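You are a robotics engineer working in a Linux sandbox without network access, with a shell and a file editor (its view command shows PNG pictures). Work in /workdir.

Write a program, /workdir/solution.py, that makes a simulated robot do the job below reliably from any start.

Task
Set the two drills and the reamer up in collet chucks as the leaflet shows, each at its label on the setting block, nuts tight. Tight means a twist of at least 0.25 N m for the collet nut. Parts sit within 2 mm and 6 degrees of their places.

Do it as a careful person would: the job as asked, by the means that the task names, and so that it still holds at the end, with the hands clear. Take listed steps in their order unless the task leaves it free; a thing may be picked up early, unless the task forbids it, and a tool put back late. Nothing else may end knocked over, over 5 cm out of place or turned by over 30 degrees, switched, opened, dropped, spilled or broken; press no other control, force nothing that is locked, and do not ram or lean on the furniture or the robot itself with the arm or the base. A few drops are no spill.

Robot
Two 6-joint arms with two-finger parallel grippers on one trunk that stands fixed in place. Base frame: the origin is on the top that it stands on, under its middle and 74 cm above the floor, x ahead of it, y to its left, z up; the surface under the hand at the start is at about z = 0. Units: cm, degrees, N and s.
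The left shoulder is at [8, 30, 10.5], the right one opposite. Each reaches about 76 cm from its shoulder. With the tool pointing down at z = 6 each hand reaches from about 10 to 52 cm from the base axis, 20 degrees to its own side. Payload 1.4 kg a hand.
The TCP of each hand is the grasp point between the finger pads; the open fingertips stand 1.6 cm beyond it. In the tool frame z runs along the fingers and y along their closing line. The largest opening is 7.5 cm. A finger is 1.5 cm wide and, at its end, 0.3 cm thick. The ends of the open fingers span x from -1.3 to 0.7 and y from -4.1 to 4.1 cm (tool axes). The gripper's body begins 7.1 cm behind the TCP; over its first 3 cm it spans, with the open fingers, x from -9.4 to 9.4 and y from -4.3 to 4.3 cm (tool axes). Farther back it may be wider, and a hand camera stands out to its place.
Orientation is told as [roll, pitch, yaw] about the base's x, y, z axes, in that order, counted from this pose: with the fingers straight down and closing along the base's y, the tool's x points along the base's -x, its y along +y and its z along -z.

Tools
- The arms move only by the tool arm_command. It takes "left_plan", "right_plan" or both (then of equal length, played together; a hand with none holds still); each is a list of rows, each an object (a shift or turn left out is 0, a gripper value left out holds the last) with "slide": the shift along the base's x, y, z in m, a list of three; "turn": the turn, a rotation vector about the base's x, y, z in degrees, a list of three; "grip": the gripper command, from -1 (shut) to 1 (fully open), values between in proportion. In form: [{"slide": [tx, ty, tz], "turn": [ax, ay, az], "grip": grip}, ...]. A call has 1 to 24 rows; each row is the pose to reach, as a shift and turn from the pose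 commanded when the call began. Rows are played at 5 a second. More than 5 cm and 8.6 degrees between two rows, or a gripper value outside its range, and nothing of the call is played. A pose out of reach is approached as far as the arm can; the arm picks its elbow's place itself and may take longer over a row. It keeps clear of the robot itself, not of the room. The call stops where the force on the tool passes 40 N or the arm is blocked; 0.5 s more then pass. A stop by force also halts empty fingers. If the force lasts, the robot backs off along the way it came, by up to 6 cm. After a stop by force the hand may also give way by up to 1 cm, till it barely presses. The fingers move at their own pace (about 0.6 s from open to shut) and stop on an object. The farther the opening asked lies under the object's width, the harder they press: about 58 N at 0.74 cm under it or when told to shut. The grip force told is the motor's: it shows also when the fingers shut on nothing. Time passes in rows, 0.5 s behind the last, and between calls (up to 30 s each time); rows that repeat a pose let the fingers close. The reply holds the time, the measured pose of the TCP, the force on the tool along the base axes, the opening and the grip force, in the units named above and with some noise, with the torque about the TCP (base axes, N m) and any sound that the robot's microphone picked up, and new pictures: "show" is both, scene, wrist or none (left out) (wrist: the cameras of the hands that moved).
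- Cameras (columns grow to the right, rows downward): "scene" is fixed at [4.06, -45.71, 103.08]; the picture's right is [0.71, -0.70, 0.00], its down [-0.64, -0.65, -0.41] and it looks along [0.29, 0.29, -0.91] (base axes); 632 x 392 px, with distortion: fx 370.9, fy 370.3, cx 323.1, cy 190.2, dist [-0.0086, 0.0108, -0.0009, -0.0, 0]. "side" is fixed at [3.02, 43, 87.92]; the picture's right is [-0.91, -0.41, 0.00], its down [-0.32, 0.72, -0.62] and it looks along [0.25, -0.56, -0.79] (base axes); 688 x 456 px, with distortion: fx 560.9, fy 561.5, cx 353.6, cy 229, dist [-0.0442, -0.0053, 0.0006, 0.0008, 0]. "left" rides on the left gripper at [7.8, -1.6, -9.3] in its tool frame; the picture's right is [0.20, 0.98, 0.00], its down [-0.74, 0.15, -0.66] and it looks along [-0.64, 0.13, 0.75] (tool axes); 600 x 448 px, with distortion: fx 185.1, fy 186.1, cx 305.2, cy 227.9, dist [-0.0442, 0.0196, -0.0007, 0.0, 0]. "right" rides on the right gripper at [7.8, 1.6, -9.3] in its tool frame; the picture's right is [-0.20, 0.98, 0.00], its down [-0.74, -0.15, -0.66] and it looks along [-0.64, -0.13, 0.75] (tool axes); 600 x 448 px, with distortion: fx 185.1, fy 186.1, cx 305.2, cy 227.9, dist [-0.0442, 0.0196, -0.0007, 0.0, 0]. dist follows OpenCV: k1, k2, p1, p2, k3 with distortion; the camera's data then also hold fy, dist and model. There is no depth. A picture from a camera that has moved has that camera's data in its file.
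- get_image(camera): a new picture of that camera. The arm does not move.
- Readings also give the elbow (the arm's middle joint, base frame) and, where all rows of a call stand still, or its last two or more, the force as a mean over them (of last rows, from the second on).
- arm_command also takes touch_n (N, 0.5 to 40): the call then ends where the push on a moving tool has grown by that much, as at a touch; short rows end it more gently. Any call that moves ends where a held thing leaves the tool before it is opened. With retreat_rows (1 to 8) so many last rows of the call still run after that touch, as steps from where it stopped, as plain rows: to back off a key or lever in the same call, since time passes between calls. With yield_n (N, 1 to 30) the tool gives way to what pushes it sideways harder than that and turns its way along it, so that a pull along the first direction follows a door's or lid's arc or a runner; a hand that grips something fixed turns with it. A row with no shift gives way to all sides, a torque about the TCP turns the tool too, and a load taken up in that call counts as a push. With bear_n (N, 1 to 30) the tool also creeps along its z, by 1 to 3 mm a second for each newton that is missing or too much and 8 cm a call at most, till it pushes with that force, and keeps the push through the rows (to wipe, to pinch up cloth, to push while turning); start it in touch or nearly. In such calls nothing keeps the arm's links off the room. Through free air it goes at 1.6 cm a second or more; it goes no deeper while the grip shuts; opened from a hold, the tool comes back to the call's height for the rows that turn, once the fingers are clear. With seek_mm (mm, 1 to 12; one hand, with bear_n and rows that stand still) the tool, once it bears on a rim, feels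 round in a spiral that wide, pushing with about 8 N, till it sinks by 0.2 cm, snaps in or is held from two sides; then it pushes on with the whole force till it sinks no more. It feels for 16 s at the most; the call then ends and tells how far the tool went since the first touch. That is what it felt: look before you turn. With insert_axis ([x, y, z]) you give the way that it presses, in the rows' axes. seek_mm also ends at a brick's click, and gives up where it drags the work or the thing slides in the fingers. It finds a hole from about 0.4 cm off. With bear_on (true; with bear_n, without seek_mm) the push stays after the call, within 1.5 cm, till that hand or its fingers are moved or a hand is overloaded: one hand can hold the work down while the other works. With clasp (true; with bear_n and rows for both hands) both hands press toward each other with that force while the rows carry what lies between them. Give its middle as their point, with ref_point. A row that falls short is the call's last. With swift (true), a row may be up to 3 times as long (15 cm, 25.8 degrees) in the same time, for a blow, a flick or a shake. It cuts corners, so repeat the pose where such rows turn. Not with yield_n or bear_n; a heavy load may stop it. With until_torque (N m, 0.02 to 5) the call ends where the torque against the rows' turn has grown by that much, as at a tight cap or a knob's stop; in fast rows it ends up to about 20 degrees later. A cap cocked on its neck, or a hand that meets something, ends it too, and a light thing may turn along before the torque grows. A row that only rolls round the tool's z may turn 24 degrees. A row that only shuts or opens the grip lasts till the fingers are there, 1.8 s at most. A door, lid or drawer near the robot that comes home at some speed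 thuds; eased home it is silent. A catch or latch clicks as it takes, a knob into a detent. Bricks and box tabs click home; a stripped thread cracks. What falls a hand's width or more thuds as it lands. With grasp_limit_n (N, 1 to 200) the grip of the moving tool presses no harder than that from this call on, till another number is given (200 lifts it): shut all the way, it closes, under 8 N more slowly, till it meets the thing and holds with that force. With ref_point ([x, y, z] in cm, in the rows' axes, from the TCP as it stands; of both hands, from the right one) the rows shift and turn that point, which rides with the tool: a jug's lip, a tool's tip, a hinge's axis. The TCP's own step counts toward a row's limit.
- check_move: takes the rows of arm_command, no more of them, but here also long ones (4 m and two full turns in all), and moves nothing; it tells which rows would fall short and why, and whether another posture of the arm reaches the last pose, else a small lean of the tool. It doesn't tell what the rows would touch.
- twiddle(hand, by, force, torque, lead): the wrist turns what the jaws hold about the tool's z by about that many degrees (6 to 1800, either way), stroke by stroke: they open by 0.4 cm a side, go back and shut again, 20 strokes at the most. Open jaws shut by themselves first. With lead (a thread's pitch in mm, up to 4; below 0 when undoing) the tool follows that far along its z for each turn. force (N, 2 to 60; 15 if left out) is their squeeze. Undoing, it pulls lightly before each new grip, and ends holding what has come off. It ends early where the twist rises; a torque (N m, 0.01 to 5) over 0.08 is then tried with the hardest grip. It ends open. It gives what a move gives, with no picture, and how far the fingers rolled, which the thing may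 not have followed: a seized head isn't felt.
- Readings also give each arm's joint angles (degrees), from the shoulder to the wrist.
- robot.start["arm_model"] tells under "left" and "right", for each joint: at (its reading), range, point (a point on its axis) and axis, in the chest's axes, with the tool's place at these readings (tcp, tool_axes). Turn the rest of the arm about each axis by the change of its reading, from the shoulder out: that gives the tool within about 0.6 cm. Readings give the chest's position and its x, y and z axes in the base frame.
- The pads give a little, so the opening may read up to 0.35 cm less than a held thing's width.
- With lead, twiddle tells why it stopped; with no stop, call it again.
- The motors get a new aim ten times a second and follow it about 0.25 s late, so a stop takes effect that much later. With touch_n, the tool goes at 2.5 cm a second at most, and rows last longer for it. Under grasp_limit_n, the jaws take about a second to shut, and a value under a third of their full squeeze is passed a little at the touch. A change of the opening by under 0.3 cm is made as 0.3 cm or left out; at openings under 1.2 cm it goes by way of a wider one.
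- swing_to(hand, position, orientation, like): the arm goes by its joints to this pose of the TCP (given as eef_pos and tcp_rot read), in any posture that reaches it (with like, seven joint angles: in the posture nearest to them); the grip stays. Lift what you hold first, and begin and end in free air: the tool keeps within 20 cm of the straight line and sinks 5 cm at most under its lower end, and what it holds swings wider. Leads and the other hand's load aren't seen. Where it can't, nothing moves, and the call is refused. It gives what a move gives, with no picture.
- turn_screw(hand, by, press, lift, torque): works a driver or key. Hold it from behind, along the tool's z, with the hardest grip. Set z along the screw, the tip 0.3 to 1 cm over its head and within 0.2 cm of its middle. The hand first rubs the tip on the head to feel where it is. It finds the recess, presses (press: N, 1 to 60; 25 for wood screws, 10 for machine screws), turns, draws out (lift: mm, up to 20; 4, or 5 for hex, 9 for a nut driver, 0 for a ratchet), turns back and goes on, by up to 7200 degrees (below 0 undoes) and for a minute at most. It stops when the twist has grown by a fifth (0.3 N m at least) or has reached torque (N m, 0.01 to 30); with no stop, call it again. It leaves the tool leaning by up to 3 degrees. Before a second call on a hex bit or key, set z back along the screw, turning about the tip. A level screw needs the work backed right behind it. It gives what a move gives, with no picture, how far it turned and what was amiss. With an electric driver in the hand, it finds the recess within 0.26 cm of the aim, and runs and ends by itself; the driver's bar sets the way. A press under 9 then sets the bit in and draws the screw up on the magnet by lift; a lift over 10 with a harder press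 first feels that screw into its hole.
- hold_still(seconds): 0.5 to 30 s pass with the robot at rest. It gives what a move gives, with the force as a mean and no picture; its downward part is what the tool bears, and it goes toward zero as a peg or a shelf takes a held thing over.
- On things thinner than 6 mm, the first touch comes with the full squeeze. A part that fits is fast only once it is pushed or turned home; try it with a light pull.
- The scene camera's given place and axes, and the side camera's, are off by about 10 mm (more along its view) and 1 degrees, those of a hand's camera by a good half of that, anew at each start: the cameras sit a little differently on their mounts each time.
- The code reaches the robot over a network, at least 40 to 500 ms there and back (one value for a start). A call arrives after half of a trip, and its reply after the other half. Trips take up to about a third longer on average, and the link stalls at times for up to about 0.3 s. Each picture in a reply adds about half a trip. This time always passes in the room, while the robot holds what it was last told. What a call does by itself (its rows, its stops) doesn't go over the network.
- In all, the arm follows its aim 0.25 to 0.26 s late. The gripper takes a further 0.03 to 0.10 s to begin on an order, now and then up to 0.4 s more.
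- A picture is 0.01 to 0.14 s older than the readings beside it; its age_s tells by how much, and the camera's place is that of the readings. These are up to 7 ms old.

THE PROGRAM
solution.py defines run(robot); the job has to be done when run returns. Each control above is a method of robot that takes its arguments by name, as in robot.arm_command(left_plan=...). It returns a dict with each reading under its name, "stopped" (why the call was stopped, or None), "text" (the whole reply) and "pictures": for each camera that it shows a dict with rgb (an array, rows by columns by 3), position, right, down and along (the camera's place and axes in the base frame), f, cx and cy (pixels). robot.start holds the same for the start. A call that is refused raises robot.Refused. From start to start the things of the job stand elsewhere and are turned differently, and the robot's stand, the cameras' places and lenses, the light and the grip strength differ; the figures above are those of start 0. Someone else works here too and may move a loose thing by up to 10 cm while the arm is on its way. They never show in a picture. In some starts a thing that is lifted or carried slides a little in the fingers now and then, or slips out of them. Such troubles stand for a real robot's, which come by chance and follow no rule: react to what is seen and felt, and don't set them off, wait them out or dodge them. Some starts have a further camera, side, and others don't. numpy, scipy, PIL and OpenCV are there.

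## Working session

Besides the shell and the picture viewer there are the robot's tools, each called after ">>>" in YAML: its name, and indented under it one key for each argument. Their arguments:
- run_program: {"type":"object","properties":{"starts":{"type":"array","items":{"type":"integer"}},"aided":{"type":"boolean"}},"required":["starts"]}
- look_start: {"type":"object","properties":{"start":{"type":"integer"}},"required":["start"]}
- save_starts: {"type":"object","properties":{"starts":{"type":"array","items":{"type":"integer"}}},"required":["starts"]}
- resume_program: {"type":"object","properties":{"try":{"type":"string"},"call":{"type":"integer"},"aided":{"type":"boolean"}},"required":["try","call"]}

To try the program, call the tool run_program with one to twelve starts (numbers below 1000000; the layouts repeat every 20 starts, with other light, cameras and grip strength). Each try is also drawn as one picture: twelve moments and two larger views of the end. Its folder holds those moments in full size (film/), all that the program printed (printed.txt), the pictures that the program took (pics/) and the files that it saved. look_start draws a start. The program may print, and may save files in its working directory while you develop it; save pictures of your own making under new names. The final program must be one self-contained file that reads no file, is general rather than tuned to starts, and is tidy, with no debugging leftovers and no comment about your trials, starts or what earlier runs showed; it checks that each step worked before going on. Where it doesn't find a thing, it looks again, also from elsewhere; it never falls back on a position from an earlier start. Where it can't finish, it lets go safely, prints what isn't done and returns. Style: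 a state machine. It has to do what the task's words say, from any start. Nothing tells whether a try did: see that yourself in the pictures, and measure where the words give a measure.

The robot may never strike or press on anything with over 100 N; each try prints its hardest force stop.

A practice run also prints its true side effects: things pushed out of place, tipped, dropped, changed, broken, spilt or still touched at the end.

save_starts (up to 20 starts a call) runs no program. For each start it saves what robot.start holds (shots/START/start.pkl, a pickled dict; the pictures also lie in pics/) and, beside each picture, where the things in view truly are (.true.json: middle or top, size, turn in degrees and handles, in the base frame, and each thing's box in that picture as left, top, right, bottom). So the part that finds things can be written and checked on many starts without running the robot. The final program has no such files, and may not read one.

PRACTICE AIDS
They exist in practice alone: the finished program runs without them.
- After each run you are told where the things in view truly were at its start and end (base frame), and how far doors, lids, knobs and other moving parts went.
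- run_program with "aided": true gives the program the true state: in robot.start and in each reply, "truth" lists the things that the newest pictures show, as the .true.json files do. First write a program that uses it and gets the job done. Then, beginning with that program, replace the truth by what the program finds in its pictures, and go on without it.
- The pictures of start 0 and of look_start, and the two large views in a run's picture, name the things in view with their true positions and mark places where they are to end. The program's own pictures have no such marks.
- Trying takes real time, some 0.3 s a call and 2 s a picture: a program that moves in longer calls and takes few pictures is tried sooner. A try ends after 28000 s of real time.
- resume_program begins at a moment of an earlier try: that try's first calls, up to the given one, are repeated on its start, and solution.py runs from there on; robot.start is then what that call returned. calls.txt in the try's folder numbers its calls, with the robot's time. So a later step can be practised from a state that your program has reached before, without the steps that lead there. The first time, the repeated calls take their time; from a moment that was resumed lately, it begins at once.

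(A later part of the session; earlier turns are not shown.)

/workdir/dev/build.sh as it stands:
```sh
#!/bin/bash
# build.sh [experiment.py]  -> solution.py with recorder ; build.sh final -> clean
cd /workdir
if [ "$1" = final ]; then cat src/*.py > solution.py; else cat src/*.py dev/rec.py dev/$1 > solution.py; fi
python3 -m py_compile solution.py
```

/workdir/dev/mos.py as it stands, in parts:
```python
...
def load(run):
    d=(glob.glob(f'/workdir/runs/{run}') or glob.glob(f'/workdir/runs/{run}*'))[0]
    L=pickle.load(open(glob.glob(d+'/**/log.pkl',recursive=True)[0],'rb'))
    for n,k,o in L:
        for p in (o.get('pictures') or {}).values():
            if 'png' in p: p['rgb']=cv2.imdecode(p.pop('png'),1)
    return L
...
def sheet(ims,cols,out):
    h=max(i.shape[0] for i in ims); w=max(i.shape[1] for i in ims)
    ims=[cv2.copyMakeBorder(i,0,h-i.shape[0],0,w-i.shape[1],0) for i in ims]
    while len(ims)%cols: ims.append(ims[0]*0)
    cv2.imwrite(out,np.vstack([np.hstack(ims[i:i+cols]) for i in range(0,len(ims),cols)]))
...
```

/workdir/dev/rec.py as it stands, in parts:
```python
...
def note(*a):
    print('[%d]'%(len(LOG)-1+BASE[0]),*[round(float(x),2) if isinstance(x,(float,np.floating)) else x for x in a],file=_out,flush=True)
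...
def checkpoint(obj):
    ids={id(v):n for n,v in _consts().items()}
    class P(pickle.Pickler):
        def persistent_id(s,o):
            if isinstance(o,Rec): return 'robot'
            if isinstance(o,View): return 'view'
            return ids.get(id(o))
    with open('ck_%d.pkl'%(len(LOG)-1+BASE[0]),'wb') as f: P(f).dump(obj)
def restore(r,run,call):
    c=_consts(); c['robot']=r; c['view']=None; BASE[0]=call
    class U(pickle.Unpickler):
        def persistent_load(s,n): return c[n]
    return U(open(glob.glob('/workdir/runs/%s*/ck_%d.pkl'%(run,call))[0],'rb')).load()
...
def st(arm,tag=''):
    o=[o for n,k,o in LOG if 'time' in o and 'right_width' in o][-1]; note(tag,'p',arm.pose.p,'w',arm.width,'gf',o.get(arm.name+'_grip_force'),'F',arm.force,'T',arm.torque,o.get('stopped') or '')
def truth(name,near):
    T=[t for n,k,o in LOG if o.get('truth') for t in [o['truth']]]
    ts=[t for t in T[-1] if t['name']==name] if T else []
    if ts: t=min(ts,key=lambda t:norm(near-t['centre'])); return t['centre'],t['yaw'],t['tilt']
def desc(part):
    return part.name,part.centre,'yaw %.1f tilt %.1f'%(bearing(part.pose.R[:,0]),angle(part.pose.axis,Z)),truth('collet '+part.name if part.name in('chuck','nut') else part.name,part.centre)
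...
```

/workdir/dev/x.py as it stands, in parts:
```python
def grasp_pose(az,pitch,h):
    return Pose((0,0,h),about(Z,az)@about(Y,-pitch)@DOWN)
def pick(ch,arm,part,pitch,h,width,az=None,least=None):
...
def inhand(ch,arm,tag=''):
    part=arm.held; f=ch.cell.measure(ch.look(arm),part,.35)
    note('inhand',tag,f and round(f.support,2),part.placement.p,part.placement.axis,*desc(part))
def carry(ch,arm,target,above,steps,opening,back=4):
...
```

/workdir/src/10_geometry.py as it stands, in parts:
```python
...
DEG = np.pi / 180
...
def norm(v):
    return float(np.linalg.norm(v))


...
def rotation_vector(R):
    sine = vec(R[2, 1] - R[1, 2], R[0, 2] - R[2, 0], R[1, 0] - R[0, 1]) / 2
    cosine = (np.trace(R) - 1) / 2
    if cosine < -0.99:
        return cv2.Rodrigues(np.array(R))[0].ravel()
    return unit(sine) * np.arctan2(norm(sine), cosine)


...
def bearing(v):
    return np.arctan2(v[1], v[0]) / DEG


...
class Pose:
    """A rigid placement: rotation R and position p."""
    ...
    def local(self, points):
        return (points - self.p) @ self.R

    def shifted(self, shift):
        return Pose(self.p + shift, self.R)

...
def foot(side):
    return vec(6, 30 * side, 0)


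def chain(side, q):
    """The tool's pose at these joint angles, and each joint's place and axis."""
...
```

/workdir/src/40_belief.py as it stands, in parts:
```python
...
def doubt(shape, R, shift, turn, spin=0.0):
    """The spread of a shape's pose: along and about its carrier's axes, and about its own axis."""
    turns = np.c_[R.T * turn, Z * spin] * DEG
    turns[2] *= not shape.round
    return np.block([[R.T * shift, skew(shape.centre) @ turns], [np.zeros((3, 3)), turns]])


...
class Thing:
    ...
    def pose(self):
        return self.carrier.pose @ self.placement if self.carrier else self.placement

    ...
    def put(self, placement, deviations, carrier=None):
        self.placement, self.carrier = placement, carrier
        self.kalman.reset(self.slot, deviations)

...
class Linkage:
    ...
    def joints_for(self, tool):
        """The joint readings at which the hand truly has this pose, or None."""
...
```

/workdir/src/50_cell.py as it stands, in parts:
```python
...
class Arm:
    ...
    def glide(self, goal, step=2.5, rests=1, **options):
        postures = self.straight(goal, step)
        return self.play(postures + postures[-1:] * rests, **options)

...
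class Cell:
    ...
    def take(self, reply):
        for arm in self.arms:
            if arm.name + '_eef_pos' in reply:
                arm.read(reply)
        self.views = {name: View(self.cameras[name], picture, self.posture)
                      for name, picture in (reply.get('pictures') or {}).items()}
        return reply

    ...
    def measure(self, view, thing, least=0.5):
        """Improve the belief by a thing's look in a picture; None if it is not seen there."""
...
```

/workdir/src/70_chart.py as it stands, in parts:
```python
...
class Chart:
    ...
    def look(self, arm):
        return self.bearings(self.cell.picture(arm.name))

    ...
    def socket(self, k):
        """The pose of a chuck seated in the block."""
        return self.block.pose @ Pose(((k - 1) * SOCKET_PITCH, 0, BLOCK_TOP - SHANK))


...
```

```bash
cd /workdir; for d in runs/011_*; do echo $d; cut -c1-190 $d/notes.txt ; done
```

```text
runs/011_start31
[26] pre 0.41 small collet [ 20.9  -56.79   1.74] yaw 0.0 tilt 0.1 ([21.3, -56.6, 1.8], -89.0, 0)
[27] pre2 0.45 small collet [ 20.9  -56.79   1.74] yaw 0.0 tilt 0.1 ([21.3, -56.6, 1.8], -89.0, 0) err [0.05 0.01 0.11]
[28] at 0.46 small collet [ 20.9  -56.78   1.74] yaw 0.0 tilt 0.2 ([21.3, -56.6, 1.8], -89.0, 0) err [ 0.03  0.06 -0.04]
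[28]  p [ 20.94 -56.73   3.92] w 4.88 gf 0.0 F [0.5 1.2 0.5] T [0.01 0.02 0.  ] 
[29] closed p [ 21.   -56.67   3.87] w 2.46 gf 54.9 F [ 0.13 -0.65  2.3 ] T [0.06 0.02 0.02] 
[29] inhand closed 0.57 [ 0.75 -0.06  3.74] [-0.19  0.   -0.98] small collet [ 20.9  -56.69   1.8 ] yaw -0.1 tilt 1.4 ([21.2, -56.6, 1.8], -89.0, 0)
[30] lifted p [ 20.95 -56.78   8.63] w 2.46 gf 55.2 F [-0.11  0.06 -1.47] T [ 0.05 -0.01  0.  ] 
[30] inhand  0.55 [ 0.75 -0.05  3.75] [-0.19 -0.   -0.98] small collet [ 20.88 -56.72   6.55] yaw -0.0 tilt 1.6 ([21.3, -56.6, 6.5], -89.0, 0)
[31] inhand  0.59 [ 0.78 -0.05  3.73] [-0.2  -0.   -0.98] small collet [ 30.43 -17.91  13.68] yaw 86.1 tilt 0.3 ([30.8, -17.8, 13.6], -2.0, 1)
[31]  p [ 30.44 -17.85  15.74] w 2.46 gf 55.0 F [ 1.7  0.5 -0.1] T [ 0.02  0.02 -0.01] 
[32] inhand  0.61 [ 0.78 -0.05  3.73] [-0.2  -0.   -0.98] small collet [ 30.66 -18.08  11.98] yaw 86.5 tilt 0.1 ([31.1, -18.0, 11.9], -2.0, 2)
[32] tip err [ 0.   -0.01  3.33]
[33] inhand  0.61 [ 0.78 -0.05  3.73] [-0.2  -0.   -0.98] small collet [ 30.73 -18.06  12.07] yaw 86.1 tilt 0.1 ([31.1, -18.0, 12.0], -2.0, 2)
[33] tip err [0.07 0.   3.41]
[34] 2 p [ 30.67 -18.15  12.78] w 2.46 gf 54.9 F [ 0.85  0.77 -0.27] T [0.   0.01 0.01] 
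[34] inhand  0.6 [ 0.78 -0.05  3.73] [-0.2  -0.   -0.98] small collet [ 30.65 -18.16  10.72] yaw 86.0 tilt 0.2 ([31.1, -18.1, 10.7], -3.0, 2)
[34] tip [-0.01 -0.09  2.07]
[35] 0.9 p [ 30.58 -18.02  11.62] w 2.46 gf 54.5 F [ 0.72  0.36 -0.24] T [0.03 0.04 0.02] 
[35] inhand  0.6 [ 0.78 -0.05  3.73] [-0.2  -0.   -0.98] small collet [ 30.58 -18.12   9.56] yaw 86.4 tilt 0.3 ([31.0, -18.0, 9.5], -2.0, 2)
[35] tip [-0.08 -0.05  0.9 ]
[36] open p [ 30.68 -17.98  11.59] w 4.44 gf 0.0 F [0.8  0.24 0.38] T [0.   0.03 0.01] 
[37] 0.89 small collet [ 30.73 -18.04   8.98] yaw -0.0 tilt 0.4 ([31.0, -18.0, 9.2], -1.0, 0) [ 30.72 -18.05   7.23]
[38] pre 0.67 twist drill [ 39.03 -36.2    5.64] yaw -74.7 tilt 0.1 ([38.9, -36.0, 5.7], -75.0, 0)
[39] pre2 0.69 twist drill [ 39.05 -36.21   5.64] yaw -74.7 tilt 0.1 ([38.9, -36.0, 5.7], -75.0, 0) err [ 0.07  0.   -0.02]
[40] at 0.65 twist drill [ 39.06 -36.21   5.64] yaw -74.7 tilt 0.2 ([38.9, -36.0, 5.7], -75.0, 0) err [ 0.09  0.01 -0.04]
[40]  p [ 38.97 -36.19   6.8 ] w 3.15 gf 0.0 F [0.1 0.5 0.2] T [ 0.01  0.02 -0.01] 
[41] closed p [ 38.99 -36.16   6.76] w 0.64 gf 54.8 F [-0.28  0.3   0.52] T [-0.01  0.04 -0.02] 
[41] inhand closed None [2.1  0.02 6.01] [-0.34 -0.   -0.94] twist drill [ 39.06 -36.18   5.6 ] yaw -74.6 tilt 0.1 ([38.9, -36.1, 5.7], -75.0, 1)
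[42] lifted p [ 38.95 -36.11  11.66] w 0.64 gf 55.1 F [-0.13 -0.12 -0.73] T [-0.01 -0.01  0.04] 
[42] inhand  0.88 [2.44 0.01 6.12] [-0.37 -0.02 -0.93] twist drill [ 38.86 -36.26  10.29] yaw -74.7 tilt 2.3 ([38.8, -36.0, 10.5], -75.0, 1)
[43] inhand  0.9 [ 2.43 -0.    6.16] [-0.36 -0.02 -0.93] twist drill [ 30.56 -18.03  17.96] yaw -38.7 tilt 0.2 ([30.6, -18.1, 18.2], -39.0, 2)
[43]  p [ 30.52 -17.91  19.33] w 0.64 gf 54.6 F [0.1 0.6 0.3] T [-0.02  0.    0.01] 
[44] inhand  0.84 [ 2.42 -0.01  6.19] [-0.36 -0.02 -0.93] twist drill [ 30.68 -18.09  16.31] yaw -38.8 tilt 0.6 ([30.7, -18.1, 16.6], -39.0, 2)
[44] tip err [ 0.02 -0.04  3.35]
[45] inhand  0.86 [ 2.42 -0.01  6.2 ] [-0.36 -0.02 -0.93] twist drill [ 30.79 -18.06  16.43] yaw -38.9 tilt 0.3 ([30.8, -18.1, 16.7], -39.0, 1)
[45] tip err [ 0.1  -0.03  3.47]
[46] 2.7 p [ 30.72 -17.82  17.17] w 0.64 gf 54.9 F [0.86 0.02 0.42] T [-0.01 -0.02  0.  ] 
[46] inhand  0.89 [ 2.41 -0.02  6.22] [-0.36 -0.02 -0.93] twist drill [ 30.76 -18.01  15.72] yaw -38.8 tilt 0.4 ([30.8, -18.1, 16.0], -39.0, 1)
[46] tip [0.09 0.02 2.76]
[47] 2 p [ 30.82 -17.9   16.37] w 0.64 gf 55.2 F [0.93 0.31 0.64] T [-0.04 -0.02 -0.03] 
[47] inhand  0.82 [ 2.41 -0.02  6.22] [-0.36 -0.02 -0.93] twist drill [ 30.82 -18.    14.97] yaw -38.7 tilt 0.2 ([30.8, -18.1, 15.3], -38.0, 1)
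[47] tip [0.12 0.05 2.01]
[48] 1 p [ 30.78 -17.84  15.36] w 0.64 gf 55.0 F [ 0.8   0.14 -0.52] T [ 0.01 -0.02  0.  ] 
[48] inhand  0.83 [ 2.42 -0.02  6.21] [-0.36 -0.02 -0.93] twist drill [ 30.82 -17.99  13.92] yaw -38.8 tilt 0.1 ([30.9, -18.0, 14.2], -39.0, 1)
[48] tip [0.11 0.06 0.96]
[49] 0 p [ 30.78 -17.8   14.55] w 0.64 gf 54.9 F [1.41 0.57 0.46] T [-0.02 -0.02  0.  ] 
[49] inhand  0.84 [ 2.42 -0.02  6.21] [-0.36 -0.02 -0.93] twist drill [ 30.83 -17.99  13.13] yaw -38.8 tilt 0.3 ([30.9, -18.0, 13.4], -38.0, 2)
[49] tip [0.14 0.07 0.17]
[50] -0.5 p [ 30.79 -17.85  13.8 ] w 0.64 gf 55.1 F [0.87 0.2  0.96] T [0.06 0.02 0.  ] 
[50] inhand  None [ 2.42 -0.02  6.21] [-0.36 -0.02 -0.93] twist drill [ 30.84 -17.98  12.41] yaw -38.8 tilt 0.3 ([30.9, -18.0, 12.7], -38.0, 2)
[50] tip [ 0.15  0.08 -0.56]
[51] open p [ 30.56 -17.97  13.74] w 3.54 gf 0.1 F [-0.38 -0.12 -0.47] T [ 0.03 -0.06  0.03] 
[52] 0.63 twist drill [ 30.79 -18.01  12.96] yaw 0.0 tilt 0.6 ([31.0, -18.0, 11.7], -39.0, 0) [ 30.75 -17.97   7.71]
```

```bash
cd /workdir; cat dev/x.py > dev/e8.py; cat >> dev/e8.py <<'E'
def main(r):
    ch=restore(r,'011_start31',52); cell=ch.cell; cell.robot=r; cell.take(r.start); arm=cell.right
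    chuck=min(ch.chucks,key=lambda c:norm(c.centre-ch.socket(1).p))
    tool=ch.tools[1]; tool.put(chuck.pose@Pose(Z*5.65),doubt(tool.shape,np.eye(3),(.1,.1,.05),1))
    part=min(ch.nuts,key=lambda c:norm(c.centre-foot(-1)))
    pick(ch,arm,part,12,2.2,4.0)
    arm.glide(arm.pose.shifted(Z*5),rests=3,show='wrist'); st(arm,'lifted'); inhand(ch,arm)
    carry(ch,arm,lambda:chuck.pose@Pose(Z*8),8.6,(7,5,3,1.5,1,.6,.3),5.5,.5)
    az=bearing(chuck.pose.p-foot(-1))
    G=lambda:Pose(part.pose.p)@grasp_pose(az,0,2.1)
    for _ in range(2):
        arm.glide(G(),1.0,rests=2,show='wrist'); f=cell.measure(ch.look(arm),part,.3); note(f and f.support,*desc(part),G().local(arm.pose.p))
    checkpoint(ch)
    for _ in range(3):
        o=cell.take(r.twiddle(hand='right',by=360,force=15,torque=.35,lead=1.5)); note('\n'.join(l for l in o['text'].split('\n') if not l.startswith(('left','chest','right_el','right_j'))))
        f=cell.measure(ch.look(arm),part,.3); note(f and f.support,*desc(part))
    checkpoint(ch)
E
dev/build.sh e8.py
```

```text
(no output)
```

>>> resume_program:
  try: "011_start31"
  call: 52
  aided: true

```text
start 31: the program ran to its end; ended at 253 s after 25 calls; force stops 0; side effects: none; picture: runs/012_start31/film.png
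truly, at the start (base frame, cm): collet chuck middle [42.5, 20.5, 5.1], turned -86.0 degrees; large collet middle [20.2, -52.2, 1.8], turned -2.0 degrees; spot drill middle [42.2, -47.9, 5.7], turned -75.0 degrees; collet chuck middle [26.0, 5.5, 4.5], turned 25.0 degrees; small collet middle [21.3, -56.6, 1.8], turned -89.0 degrees; twist drill middle [38.9, -36.0, 5.7], turned -75.0 degrees; collet chuck middle [41.8, -11.4, 4.5], turned 145.0 degrees; medium collet middle [18.0, -41.4, 1.8], turned 116.0 degrees; reamer middle [40.5, -41.9, 5.7], turned -75.0 degrees; collet nut middle [29.9, 14.4, 1.3], turned 66.0 degrees; collet nut middle [12.6, 2.1, 1.3], turned 8.0 degrees; collet nut middle [21.3, -12.0, 1.3], turned 91.0 degrees; drill stand middle [37.7, -42.7, 1.7], turned -75.0 degrees; chuck stand middle [43.1, 12.8, 2.3], turned -86.0 degrees; safety goggles middle [64.0, 35.0, 3.7], turned -70.0 degrees; leaflet middle [63.2, -17.5, 13.3], turned -84.0 degrees
truly, at the end (base frame, cm): collet chuck middle [42.5, 20.5, 5.1], turned -86.0 degrees; large collet middle [20.2, -52.2, 1.8], turned -2.0 degrees; spot drill middle [42.2, -47.9, 5.7], turned -75.0 degrees; collet chuck middle [26.0, 5.5, 4.5], turned 25.0 degrees; small collet middle [31.0, -18.0, 9.2], turned -2.0 degrees; twist drill middle [31.0, -18.0, 11.7], turned -44.0 degrees; collet chuck middle [31.0, -18.0, 5.3], turned 88.0 degrees; medium collet middle [18.0, -41.4, 1.8], turned 116.0 degrees; reamer middle [40.5, -41.9, 5.7], turned -75.0 degrees; collet nut middle [29.9, 14.4, 1.3], turned 66.0 degrees; collet nut middle [12.6, 2.1, 1.3], turned 8.0 degrees; collet nut middle [31.0, -18.0, 10.2], turned 61.0 degrees; drill stand middle [37.7, -42.7, 1.7], turned -75.0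 degrees; leaflet middle [63.2, -17.5, 13.3], turned -84.0 degrees; chuck stand middle [43.1, 12.8, 2.3], turned -86.0 degrees
```

```bash
cd /workdir; for d in runs/012_*; do echo $d; cut -c1-300 $d/notes.txt ; done
```

```text
runs/012_start31
[53] pre 0.72 nut [ 20.72 -12.13   1.18] yaw -0.0 tilt 0.1 ([21.3, -12.0, 1.3], 91.0, 0)
[54] pre2 0.58 nut [ 20.73 -12.12   1.18] yaw -0.0 tilt 0.2 ([21.3, -12.0, 1.3], 91.0, 0) err [ 0.14 -0.02  0.13]
[55] at 0.49 nut [ 20.73 -12.13   1.21] yaw -0.0 tilt 0.4 ([21.3, -12.0, 1.3], 91.0, 0) err [ 0.46  0.33 -0.27]
[55]  p [ 20.15 -12.32   2.4 ] w 6.3 gf 0.0 F [-7.7 -0.4 14.7] T [-0.04 -0.92 -0.04] 
[56] closed p [ 20.24 -12.27   2.17] w 4.07 gf 54.7 F [-2.37 -0.67  6.62] T [-0.11 -0.03  0.02] 
[56] inhand closed 0.69 [-0.15 -0.07  2.19] [-0.14  0.01 -0.99] nut [ 20.61 -11.92   1.23] yaw -0.0 tilt 2.7 ([21.1, -11.9, 1.3], 92.0, 0)
[57] lifted p [ 20.6  -11.99   6.98] w 4.07 gf 54.4 F [ 0.56  0.14 -1.63] T [ 0.04  0.01 -0.01] 
[57] inhand  0.73 [-0.16 -0.08  2.19] [-0.14  0.01 -0.99] nut [ 20.96 -11.66   5.99] yaw -0.0 tilt 3.4 ([21.5, -11.6, 6.1], 92.0, 1)
[58] inhand  0.59 [-0.15 -0.08  2.2 ] [-0.14  0.01 -0.99] nut [ 30.4  -18.17  20.08] yaw -24.0 tilt 0.4 ([30.9, -18.1, 20.1], 63.0, 2)
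[58]  p [ 29.95 -18.32  21.05] w 4.05 gf 53.5 F [ 0.6  0.2 -1. ] T [ 0.01  0.02 -0.02] 
[59] inhand  0.64 [-0.15 -0.08  2.2 ] [-0.15  0.01 -0.99] nut [ 30.55 -18.17  18.68] yaw -24.3 tilt 0.3 ([31.0, -18.1, 18.7], 62.0, 3)
[59] tip err [ 0.02 -0.08  8.7 ]
[60] inhand  0.66 [-0.15 -0.08  2.21] [-0.15  0.01 -0.99] nut [ 30.53 -18.17  18.47] yaw -24.3 tilt 0.2 ([31.0, -18.1, 18.5], 62.0, 2)
[60] tip err [ 0.01 -0.07  8.49]
[61] 7 p [ 30.18 -18.23  17.96] w 4.05 gf 53.0 F [ 1.08  0.4  -0.19] T [-0.01  0.01 -0.01] 
[61] inhand  0.71 [-0.15 -0.08  2.21] [-0.15  0.01 -0.99] nut [ 30.62 -18.1   16.97] yaw -24.1 tilt 0.1 ([31.1, -18.0, 17.0], 63.0, 2)
[61] tip [ 0.1 -0.   7. ]
[62] 5 p [ 30.08 -18.24  15.96] w 4.05 gf 53.0 F [ 1.29  0.53 -0.2 ] T [0.03 0.03 0.02] 
[62] inhand  0.66 [-0.15 -0.08  2.21] [-0.15  0.01 -0.99] nut [ 30.53 -18.08  14.95] yaw -24.1 tilt 0.1 ([31.0, -18.0, 15.0], 63.0, 2)
[62] tip [0.01 0.02 4.98]
[63] 3 p [ 30.01 -18.14  13.99] w 4.05 gf 53.5 F [ 0.41  0.14 -0.54] T [ 0.   -0.02  0.01] 
[63] inhand  0.56 [-0.15 -0.09  2.21] [-0.15  0.01 -0.99] nut [ 30.48 -18.04  13.05] yaw -24.1 tilt 0.0 ([31.0, -18.0, 13.1], 63.0, 2)
[63] tip [-0.04  0.05  3.08]
[64] 1.5 p [ 30.16 -18.3   12.44] w 4.05 gf 53.1 F [ 0.11  0.21 -0.36] T [-0.03  0.02 -0.04] 
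[64] inhand  0.73 [-0.14 -0.09  2.21] [-0.15  0.01 -0.99] nut [ 30.58 -18.06  11.43] yaw -24.0 tilt 0.0 ([31.0, -18.0, 11.5], 63.0, 2)
[64] tip [0.05 0.04 1.45]
[65] 1 p [ 30.08 -18.23  11.98] w 4.05 gf 53.7 F [ 0.52  0.46 -0.94] T [ 0.03 -0.02 -0.01] 
[65] inhand  0.72 [-0.15 -0.09  2.21] [-0.15  0.01 -0.99] nut [ 30.52 -18.09  10.97] yaw -24.0 tilt 0.1 ([31.0, -18.0, 11.0], 63.0, 2)
[65] tip [-0.01  0.01  1.  ]
[66] 0.6 p [ 30.1  -18.27  11.55] w 4.03 gf 53.5 F [0.72 0.94 0.65] T [ 0.01 -0.12 -0.01] 
[66] inhand  0.59 [-0.15 -0.09  2.21] [-0.15  0.01 -0.99] nut [ 30.57 -18.07  10.57] yaw -24.3 tilt 0.6 ([31.0, -18.0, 10.6], 62.0, 0)
[66] tip [0.06 0.03 0.59]
[67] 0.3 p [ 30.09 -18.22  11.5 ] w 4.03 gf 53.4 F [-0.68  0.24  7.48] T [-0.06 -0.2   0.05] 
[67] inhand  0.59 [-0.15 -0.09  2.21] [-0.15  0.01 -0.99] nut [ 30.56 -18.07  10.56] yaw -24.3 tilt 0.6 ([31.0, -18.0, 10.6], 62.0, 0)
[67] tip [0.06 0.03 0.58]
[68] open p [ 30.07 -18.19  11.43] w 5.52 gf 0.2 F [0.14 0.19 1.97] T [0.03 0.02 0.01] 
[69] 0.61 nut [ 30.53 -18.07  10.54] yaw -0.0 tilt 1.7 ([31.0, -18.0, 10.6], 62.0, 0) [ 30.56 -18.07   9.36]
[70] 0.56 nut [ 30.48 -18.09  10.56] yaw -0.0 tilt 1.8 ([31.0, -18.0, 10.6], 62.0, 0) [-0.16 -0.07 -0.16]
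[71] 0.6 nut [ 30.47 -18.09  10.56] yaw -0.0 tilt 1.8 ([31.0, -18.0, 10.6], 62.0, 0) [-0.02 -0.03  0.  ]
[72] time: 187.4
right_eef_pos: [30.72, -17.83, 11.54]
right_tcp_rot: [1.2, -1.6, 22.6]
right_contact_force: [-1.3, 0.2, -0.2]
right_mean force: [-0.45, -0.14, -0.26]
right_wrist_torque: [-0.02, 0.0, 0.03]
right_width: 6.16
right_grip_force: 0.1
fingers rolled: 360.0
strokes: 4
[73] None nut [ 30.46 -18.09  10.56] yaw -0.0 tilt 1.8 ([31.0, -18.0, 10.5], 61.0, 0)
[74] time: 220.1
right_eef_pos: [30.88, -17.75, 11.66]
right_tcp_rot: [1.1, -1.6, 23.2]
right_contact_force: [-0.3, -0.2, 0.1]
right_mean force: [-0.01, 0.14, 0.14]
right_wrist_torque: [0.0, 0.01, 0.03]
right_width: 6.14
right_grip_force: 0.1
fingers rolled: 360.0
strokes: 4
[75] None nut [ 30.46 -18.09  10.56] yaw -0.0 tilt 1.8 ([31.0, -18.0, 10.3], 62.0, 0)
[76] time: 253.1
right_eef_pos: [30.82, -17.72, 11.73]
right_tcp_rot: [1.1, -1.5, 23.0]
right_contact_force: [0.9, 0.5, 0.0]
right_mean force: [0.69, 0.38, 0.67]
right_wrist_torque: [0.0, -0.03, 0.03]
right_width: 6.14
right_grip_force: 0.1
fingers rolled: 360.0
strokes: 4
[77] None nut [ 30.46 -18.09  10.56] yaw -0.0 tilt 1.8 ([31.0, -18.0, 10.2], 61.0, 0)
```

```bash
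cd /workdir; cat dev/x.py > dev/e9.py; cat >> dev/e9.py <<'E'
def main(r):
    ch=restore(r,'012_start31',77); cell=ch.cell; cell.robot=r; cell.take(r.start); arm=cell.right
    part=min(ch.nuts,key=lambda c:norm(c.centre-ch.socket(1).p))
    for _ in range(3):
        o=cell.take(r.twiddle(hand='right',by=360,force=15,torque=.35,lead=1.5)); note('\n'.join(l for l in o['text'].split('\n') if not l.startswith(('left','chest','right_el','right_j'))))
        f=cell.measure(ch.look(arm),part,.3); note(f and f.support,*desc(part))
        note(list(o.keys()))
E
dev/build.sh e9.py
```

```text
(no output)
```

>>> resume_program:
  try: "012_start31"
  call: 77
  aided: true

```text
start 31: the program ran to its end; ended at 368 s after 6 calls; force stops 0; side effects: tl nut2 is still touched; picture: runs/013_start31/film.png
truly, at the start (base frame, cm): collet chuck middle [42.5, 20.5, 5.1], turned -86.0 degrees; large collet middle [20.2, -52.2, 1.8], turned -2.0 degrees; spot drill middle [42.2, -47.9, 5.7], turned -75.0 degrees; collet chuck middle [26.0, 5.5, 4.5], turned 25.0 degrees; small collet middle [21.3, -56.6, 1.8], turned -89.0 degrees; twist drill middle [38.9, -36.0, 5.7], turned -75.0 degrees; collet chuck middle [41.8, -11.4, 4.5], turned 145.0 degrees; medium collet middle [18.0, -41.4, 1.8], turned 116.0 degrees; reamer middle [40.5, -41.9, 5.7], turned -75.0 degrees; collet nut middle [29.9, 14.4, 1.3], turned 66.0 degrees; collet nut middle [12.6, 2.1, 1.3], turned 8.0 degrees; collet nut middle [21.3, -12.0, 1.3], turned 91.0 degrees; drill stand middle [37.7, -42.7, 1.7], turned -75.0 degrees; chuck stand middle [43.1, 12.8, 2.3], turned -86.0 degrees; safety goggles middle [64.0, 35.0, 3.7], turned -70.0 degrees; leaflet middle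 [63.2, -17.5, 13.3], turned -84.0 degrees
truly, at the end (base frame, cm): collet chuck middle [42.5, 20.5, 5.1], turned -86.0 degrees; large collet middle [20.2, -52.2, 1.8], turned -2.0 degrees; spot drill middle [42.2, -47.9, 5.7], turned -75.0 degrees; collet chuck middle [26.0, 5.5, 4.5], turned 25.0 degrees; small collet middle [31.0, -18.0, 9.2], turned -1.0 degrees; twist drill middle [31.0, -18.0, 11.7], turned -39.0 degrees; collet chuck middle [31.0, -18.0, 5.3], turned 90.0 degrees; medium collet middle [18.0, -41.4, 1.8], turned 116.0 degrees; reamer middle [40.5, -41.9, 5.7], turned -75.0 degrees; collet nut middle [29.9, 14.4, 1.3], turned 66.0 degrees; collet nut middle [12.6, 2.1, 1.3], turned 8.0 degrees; collet nut middle [31.0, -18.0, 10.0], turned 52.0 degrees; drill stand middle [37.7, -42.7, 1.7], turned -75.0 degrees; chuck stand middle [43.1, 12.8, 2.3], turned -86.0 degrees; leaflet middle [63.2, -17.5, 13.3], turned -84.0 degrees
```

```bash
cd /workdir; for d in runs/013_*; do echo $d; cut -c1-700 $d/notes.txt | awk '!/\[.time/ || !s++'; done
```

```text
runs/013_start31
[78] time: 286.2
right_eef_pos: [30.76, -17.75, 11.82]
right_tcp_rot: [1.1, -1.3, 24.4]
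right_contact_force: [-0.1, 0.2, -1.5]
right_mean force: [-0.02, 0.11, -0.56]
right_wrist_torque: [-0.03, 0.0, 0.06]
right_width: 6.21
right_grip_force: 0.1
fingers rolled: 360.0
strokes: 4
[79] None nut [ 30.46 -18.09  10.56] yaw -0.0 tilt 1.8 ([31.0, -18.0, 10.0], 74.0, 0)
[79] ['stopped', 'text', 'time', 'left_eef_pos', 'left_tcp_rot', 'left_contact_force', 'left_mean force', 'left_wrist_torque', 'left_width', 'left_grip_force', 'left_joint angles', 'left_elbow', 'right_eef_pos', 'right_tcp_rot', 'right_contact_force', 'right_mean force', 'right_wrist_torque', 'right_width', 'right_grip_force', 'right_joint angles', 'right_elbow', 'chest position', 'chest axes', 'fingers rolled', 'strokes', 'truth', 'pictures']
[80] time: 329.4
right_eef_pos: [30.58, -17.53, 11.78]
right_tcp_rot: [-0.5, -1.6, 110.2]
right_contact_force: [0.9, 0.5, 1.0]
right_mean force: [0.26, 0.46, 0.14]
right_wrist_torque: [-0.01, 0.0, -0.01]
right_width: 7.5
right_grip_force: 0.0
fingers rolled: 146.0
strokes: 4
stopped: the twist at the wrist rose to the torque asked for
[81] 0.32 nut [ 30.46 -18.09  10.55] yaw -0.0 tilt 1.8 ([31.0, -18.0, 10.0], 54.0, 0)
[81] ['stopped', 'text', 'time', 'left_eef_pos', 'left_tcp_rot', 'left_contact_force', 'left_mean force', 'left_wrist_torque', 'left_width', 'left_grip_force', 'left_joint angles', 'left_elbow', 'right_eef_pos', 'right_tcp_rot', 'right_contact_force', 'right_mean force', 'right_wrist_torque', 'right_width', 'right_grip_force', 'right_joint angles', 'right_elbow', 'chest position', 'chest axes', 'fingers rolled', 'strokes', 'truth', 'pictures']
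[82] time: 367.7
right_eef_pos: [29.59, -15.48, 11.0]
right_tcp_rot: [3.6, -4.6, 110.5]
right_contact_force: [-1.2, 0.0, -0.7]
right_mean force: [-1.45, 0.62, -0.84]
right_wrist_torque: [0.02, -0.04, 0.0]
right_width: 0.0
right_grip_force: 31.2
fingers rolled: 46.0
strokes: 1
stopped: the grip shut on nothing
[83] None nut [ 30.46 -18.09  10.56] yaw -0.0 tilt 1.8 ([31.0, -18.0, 10.0], 52.0, 0)
[83] ['stopped', 'text', 'time', 'left_eef_pos', 'left_tcp_rot', 'left_contact_force', 'left_mean force', 'left_wrist_torque', 'left_width', 'left_grip_force', 'left_joint angles', 'left_elbow', 'right_eef_pos', 'right_tcp_rot', 'right_contact_force', 'right_mean force', 'right_wrist_torque', 'right_width', 'right_grip_force', 'right_joint angles', 'right_elbow', 'chest position', 'chest axes', 'fingers rolled', 'strokes', 'truth', 'pictures']
```

```bash
cd /workdir; cat dev/x.py > dev/e10.py; cat >> dev/e10.py <<'E'
def main(r):
    ch=restore(r,'012_start31',71); cell=ch.cell; cell.robot=r; cell.take(r.start); arm=cell.right
    chuck=min(ch.chucks,key=lambda c:norm(c.centre-ch.socket(1).p))
    part=min(ch.nuts,key=lambda c:norm(c.centre-ch.socket(1).p))
    pitch=15; z=8.56; turned=0
    G=lambda az,z:Pose(chuck.pose@(Z*z))@grasp_pose(az,pitch,2.0)
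    def rows(goals,grips,**kw):
        plan=[]
        for g,w in zip(goals,grips):
            goal=chain(-1,arm.linkage.joints_for(g))[0]
            plan.append({'slide':((goal.p-arm.reading.p)/100).tolist(),'turn':(rotation_vector(goal.R@arm.reading.R.T)/DEG).tolist(),'grip':w/3.75-1})
        return cell.take(r.arm_command(right_plan=plan,**kw))
    heading=lambda:bearing(-arm.pose.R[:,0])
    t0=time.time()
    arm.glide(G(25,z)); arm.glide(G(70,z),rests=2)
    for i in range(24):
        e0=G(heading(),z).local(arm.pose.p); a0=heading()
        azs=np.linspace(a0,-20,13)[1:]
        o=rows([arm.pose]*3+[G(a,z-(a0-a)/360*.15) for a in azs]+[G(-20,z-.04)]*2,[3.7]*17,until_torque=.3)
        d=a0-heading(); turned+=d; z-=d/360*.15
        note(i,'t',o['time'],'e0',e0,'turned',turned,'e1',G(heading(),z).local(arm.pose.p),'w',arm.width,o['right_grip_force'],'F',arm.force,'T',arm.torque,o['stopped'],truth('collet nut',part.centre))
        if o['stopped']:
            checkpoint(ch)
            for j in range(5):
                a=heading(); o=rows([G(a-1,z),G(a-2,z),G(a-2,z),G(a-2,z),G(a-2,z)],[3.4]*5,show='wrist')
                note('more',a-heading(),'F',arm.force,'T',arm.torque,o['stopped'],truth('collet nut',part.centre),[l for l in o['text'].split('\n') if 'heard' in l])
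            break
        a1=heading()
        o=rows([arm.pose]*2+[G(a,z) for a in np.linspace(a1,70,13)[1:]]+[G(70,z)]*2,[5.2]*16,show='wrist' if i%6==5 else 'none')
        if i%6==5:
            f=cell.measure(ch.look(arm),part,.3); note(f and f.support,*desc(part),z)
    note('real',time.time()-t0)
E
dev/build.sh e10.py
```

```text
(no output)
```

>>> resume_program:
  try: "012_start31"
  call: 71
  aided: true

```text
start 31: the program ran to its end; ended at 300 s after 40 calls; force stops 0; side effects: tl nut2 is still touched; picture: runs/014_start31/film.png
truly, at the start (base frame, cm): collet chuck middle [42.5, 20.5, 5.1], turned -86.0 degrees; large collet middle [20.2, -52.2, 1.8], turned -2.0 degrees; spot drill middle [42.2, -47.9, 5.7], turned -75.0 degrees; collet chuck middle [26.0, 5.5, 4.5], turned 25.0 degrees; small collet middle [21.3, -56.6, 1.8], turned -89.0 degrees; twist drill middle [38.9, -36.0, 5.7], turned -75.0 degrees; collet chuck middle [41.8, -11.4, 4.5], turned 145.0 degrees; medium collet middle [18.0, -41.4, 1.8], turned 116.0 degrees; reamer middle [40.5, -41.9, 5.7], turned -75.0 degrees; collet nut middle [29.9, 14.4, 1.3], turned 66.0 degrees; collet nut middle [12.6, 2.1, 1.3], turned 8.0 degrees; collet nut middle [21.3, -12.0, 1.3], turned 91.0 degrees; drill stand middle [37.7, -42.7, 1.7], turned -75.0 degrees; chuck stand middle [43.1, 12.8, 2.3], turned -86.0 degrees; safety goggles middle [64.0, 35.0, 3.7], turned -70.0 degrees; leaflet middle [63.2, -17.5, 13.3], turned -84.0 degrees
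truly, at the end (base frame, cm): collet chuck middle [42.5, 20.5, 5.1], turned -86.0 degrees; large collet middle [20.2, -52.2, 1.8], turned -2.0 degrees; spot drill middle [42.2, -47.9, 5.7], turned -75.0 degrees; collet chuck middle [26.0, 5.5, 4.5], turned 25.0 degrees; small collet middle [31.0, -18.0, 9.2], turned -3.0 degrees; twist drill middle [31.0, -18.0, 11.7], turned -42.0 degrees; collet chuck middle [31.0, -18.0, 5.3], turned 88.0 degrees; medium collet middle [18.0, -41.4, 1.8], turned 116.0 degrees; reamer middle [40.5, -41.9, 5.7], turned -75.0 degrees; collet nut middle [29.9, 14.4, 1.3], turned 66.0 degrees; collet nut middle [12.6, 2.1, 1.3], turned 8.0 degrees; collet nut middle [31.0, -18.0, 10.0], turned 44.0 degrees; drill stand middle [37.7, -42.7, 1.7], turned -75.0 degrees; leaflet middle [63.2, -17.5, 13.3], turned -84.0 degrees; chuck stand middle [43.1, 12.8, 2.3], turned -86.0 degrees
```

```bash
cd /workdir; for d in runs/014_*; do echo $d; cut -c1-260 $d/notes.txt; done
```

```text
runs/014_start31
[74] 0 t 163.2 e0 [ 0.03  0.02 -0.04] turned 88.59 e1 [ 0.05 -0.11 -0.07] w 4.07 26.6 F [0.36 0.81 2.3 ] T [-0.17  0.11  0.01] None ([31.0, -18.0, 10.6], -27.0, 0)
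[76] 1 t 171.3 e0 [-0.14 -0.13  0.16] turned 177.28 e1 [-0.03 -0.04  0.11] w 4.07 27.0 F [ 0.  -1.   0.5] T [-0.04 -0.06  0.01] None ([31.0, -18.1, 10.6], -115.0, 0)
[78] 2 t 179.4 e0 [-0.01  0.01 -0.11] turned 266.06 e1 [ 0.1  -0.06 -0.12] w 4.07 27.4 F [1.19 0.48 4.2 ] T [-0.16  0.2   0.01] None ([31.0, -18.1, 10.5], 157.0, 0)
[80] 3 t 187.5 e0 [-0.01 -0.14  0.07] turned 354.95 e1 [ 0.11 -0.01  0.05] w 4.09 26.7 F [ 0.16 -0.47  1.03] T [-0.08  0.04  0.01] None ([31.0, -18.0, 10.5], 68.0, 0)
[82] 4 t 195.6 e0 [-0.07 -0.06 -0.1 ] turned 443.45 e1 [ 0.04 -0.01 -0.08] w 4.09 27.6 F [-0.8 -0.3  3. ] T [-0.13 -0.04 -0.01] None ([31.0, -18.0, 10.4], -20.0, 0)
[84] 5 t 203.7 e0 [-0.02 -0.15  0.19] turned 532.63 e1 [0.11 0.01 0.12] w 4.09 27.5 F [ 0.17 -0.6  -6.2 ] T [ 0.03 -0.04  0.01] None ([31.0, -18.0, 10.4], -109.0, 0)
[85] None nut [ 30.47 -18.09  10.56] yaw -0.0 tilt 1.8 ([31.0, -18.0, 10.4], -109.0, 0) 8.34
[86] 6 t 211.9 e0 [ 0.06 -0.09 -0.26] turned 621.56 e1 [ 0.07 -0.08 -0.24] w 4.09 27.3 F [-1.32 -0.52  5.85] T [-0.22  0.02  0.04] None ([31.0, -18.0, 10.4], 163.0, 0)
[88] 7 t 220.4 e0 [-0.08 -0.07  0.2 ] turned 710.34 e1 [0.07 0.01 0.16] w 4.07 26.7 F [-0.21 -0.47  0.32] T [-0.04  0.01  0.06] None ([31.0, -18.0, 10.3], 75.0, 0)
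[90] 8 t 228.3 e0 [-0.08 -0.01 -0.12] turned 798.82 e1 [ 0.05 -0.08 -0.12] w 4.07 26.9 F [-0.02  0.41  3.98] T [-0.17  0.11  0.05] None ([31.0, -18.0, 10.3], -13.0, 0)
[92] 9 t 236.4 e0 [-0.02 -0.07  0.14] turned 887.39 e1 [ 0.06 -0.01  0.13] w 4.05 22.4 F [ 0.56  0.   -1.96] T [-0.06 -0.01  0.07] None ([31.0, -18.0, 10.3], -101.0, 0)
[94] 10 t 244.5 e0 [-0.02 -0.07 -0.08] turned 976.47 e1 [ 0.04 -0.06 -0.12] w 4.05 21.2 F [0.1 0.3 5.2] T [-0.17  0.08  0.1 ] None ([31.0, -18.0, 10.2], 171.0, 0)
[96] 11 t 252.6 e0 [-0.11 -0.04  0.1 ] turned 1065.36 e1 [0.   0.   0.06] w 4.05 22.0 F [-1.31 -0.93 -1.47] T [ 0.07 -0.1   0.08] None ([31.0, -18.0, 10.2], 82.0, 0)
[97] None nut [ 30.47 -18.09  10.56] yaw -0.0 tilt 1.8 ([31.0, -18.0, 10.2], 82.0, 0) 8.12
[98] 12 t 260.8 e0 [ 0.18 -0.01 -0.03] turned 1153.87 e1 [ 0.18  0.05 -0.06] w 4.05 21.3 F [-1.31 -1.21  1.02] T [ 0.13 -0.09  0.03] None ([31.0, -18.0, 10.2], -7.0, 0)
[100] 13 t 268.9 e0 [-0.18 -0.3  -0.  ] turned 1242.78 e1 [-0.06 -0.04 -0.02] w 4.05 26.7 F [ 0.49 -0.18 -0.22] T [-0.02  0.07  0.02] None ([31.0, -18.1, 10.1], -95.0, 0)
[102] 14 t 277.0 e0 [ 0.09  0.08 -0.01] turned 1331.02 e1 [ 0.18 -0.06 -0.04] w 4.07 27.4 F [-0.18 -0.04  1.23] T [-0.13  0.13  0.07] None ([31.0, -18.1, 10.1], 176.0, 0)
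[104] 15 t 285.2 e0 [-0.12 -0.1   0.03] turned 1419.66 e1 [-0.05 -0.04  0.04] w 4.07 26.9 F [-1.11 -1.15  0.25] T [ 0.07 -0.03  0.03] None ([31.0, -18.0, 10.0], 88.0, 0)
[106] 16 t 291.9 e0 [-0.05 -0.05 -0.02] turned 1457.57 e1 [ 0.04  0.02 -0.03] w 4.07 26.7 F [1.1 0.8 0.4] T [-0.05  0.04 -0.05] stopped in row 10 (right hand): the torque grew by the amount asked; the commanded pose is now the measured one ([31.0, -18.0, 10.0]
[107] more 1.59 F [-0.87 -0.03 -0.23] T [-0.06 -0.08  0.01] None ([31.0, -18.0, 10.0], 49.0, 0) []
[108] more 1.39 F [-0.72  0.64  1.24] T [-0.07 -0.07  0.09] None ([31.0, -18.0, 10.0], 48.0, 0) []
[109] more 1.18 F [1.14 0.85 3.64] T [-0.14  0.14  0.21] None ([31.0, -18.0, 10.0], 46.0, 0) []
[110] more 0.8 F [ 0.25 -0.39  1.09] T [0.05 0.12 0.46] None ([31.0, -18.0, 10.0], 46.0, 0) []
[111] more 1.69 F [-0.99 -0.28  3.4 ] T [-0.11 -0.08  0.46] None ([31.0, -18.0, 10.0], 44.0, 0) []
[111] real 309.06
```

```bash
cd /workdir; for d in runs/006_* runs/009* runs/01[0-4]_*; do echo $d $(stat -c %y $d/solution.py | cut -c12-19) $(stat -c %w $d/notes.txt | cut -c12-19) $(stat -c %y $d/log.pkl | cut -c12-19) $(stat -c %y $d/film.png | cut -c12-19) $(tail -1 $d/calls.txt) $(ls $d/pics | grep -c png); done
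```

```text
runs/006_start20 07:04:19 07:04:22 07:04:54 00:00:00 9 29.8 s get_image 15
runs/006_start25 07:04:38 07:04:41 07:05:15 00:00:00 9 24.1 s get_image 15
runs/006_start33 07:04:21 07:04:24 07:04:57 00:00:00 9 27.4 s get_image 15
runs/006_start34 07:04:18 07:04:21 07:04:52 00:00:00 9 26.9 s get_image 15
runs/006_start35 07:04:21 07:04:24 07:04:59 00:00:00 9 30.9 s get_image 15
runs/009_start11 07:22:05 07:22:08 07:23:30 00:00:00 15 50.4 s arm_command 17
runs/010_start1 07:24:34 07:24:39 07:26:03 00:00:00 16 61.0 s arm_command 17
runs/010_start31 07:24:35 07:24:40 07:26:25 00:00:00 25 68.5 s arm_command 26
runs/010_start4 07:24:34 07:24:39 07:26:30 00:00:00 26 76.6 s arm_command 26
runs/011_start31 07:27:35 07:27:39 07:30:24 00:00:00 52 120.0 s arm_command 28
runs/012_start31 07:31:22 07:31:25 07:36:32 00:00:00 77 253.1 s get_image 23
runs/013_start31 07:37:52 07:37:55 07:44:24 00:00:00 83 367.8 s get_image 4
runs/014_start31 07:46:33 07:46:36 07:52:43 00:00:00 111 299.8 s arm_command 8
```

```bash
cd /workdir; cat dev/sub.py; python3 - <<'E'
import sys; sys.path.insert(0,'dev')
from mos import *
L=load('011_start31'); 
import cv2
ims=[]
for i,box in ((13,(200,60,420,300)),(14,(200,60,420,300)),(17,(200,60,420,300)),(27,(200,60,420,300))):
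    im=L[i][2]['pictures']['right']['rgb'][box[1]:box[3],box[0]:box[2],::-1]
    ims.append(cv2.resize(im,None,fx=1.8,fy=1.8,interpolation=cv2.INTER_CUBIC))
for i in (2,12):
    im=L[i][2]['pictures']['right']['rgb'][110:230,250:360,::-1]
    ims.append(cv2.resize(im,None,fx=3.6,fy=3.6,interpolation=cv2.INTER_CUBIC))
sheet(ims,3,'v/o.png')
E
```

```text
def sub(p,*pairs):
    p='/workdir/src/'+p if not p.startswith('/') else p
    s=open(p).read()
    for a,b in pairs:
        assert a in s,(p,a)
        s=s.replace(a,b)
    open(p,'w').write(s)
def between(p,a,b,new):
    p='/workdir/src/'+p if not p.startswith('/') else p
    s=open(p).read(); i=s.index(a); j=s.index(b,i+1) if b else len(s)
    open(p,'w').write(s[:i]+new+s[j:])Traceback (most recent call last):
  File "<stdin>", line 7, in <module>
KeyError: 'pictures'
```

View /workdir/v/o.png

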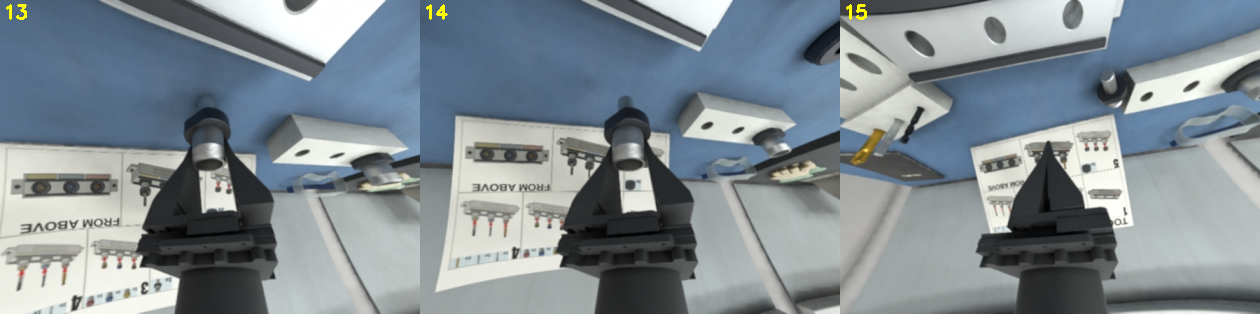

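```bash
cd /workdir; python3 dev/mos.py 011_start31 3 1.8 38:200,60,420,300 41:200,60,420,300 45:200,60,420,300 52:200,60,420,300 27:250,110,360,230:3.6 37:250,110,360,230:3.6
```

```text
(no output)
```

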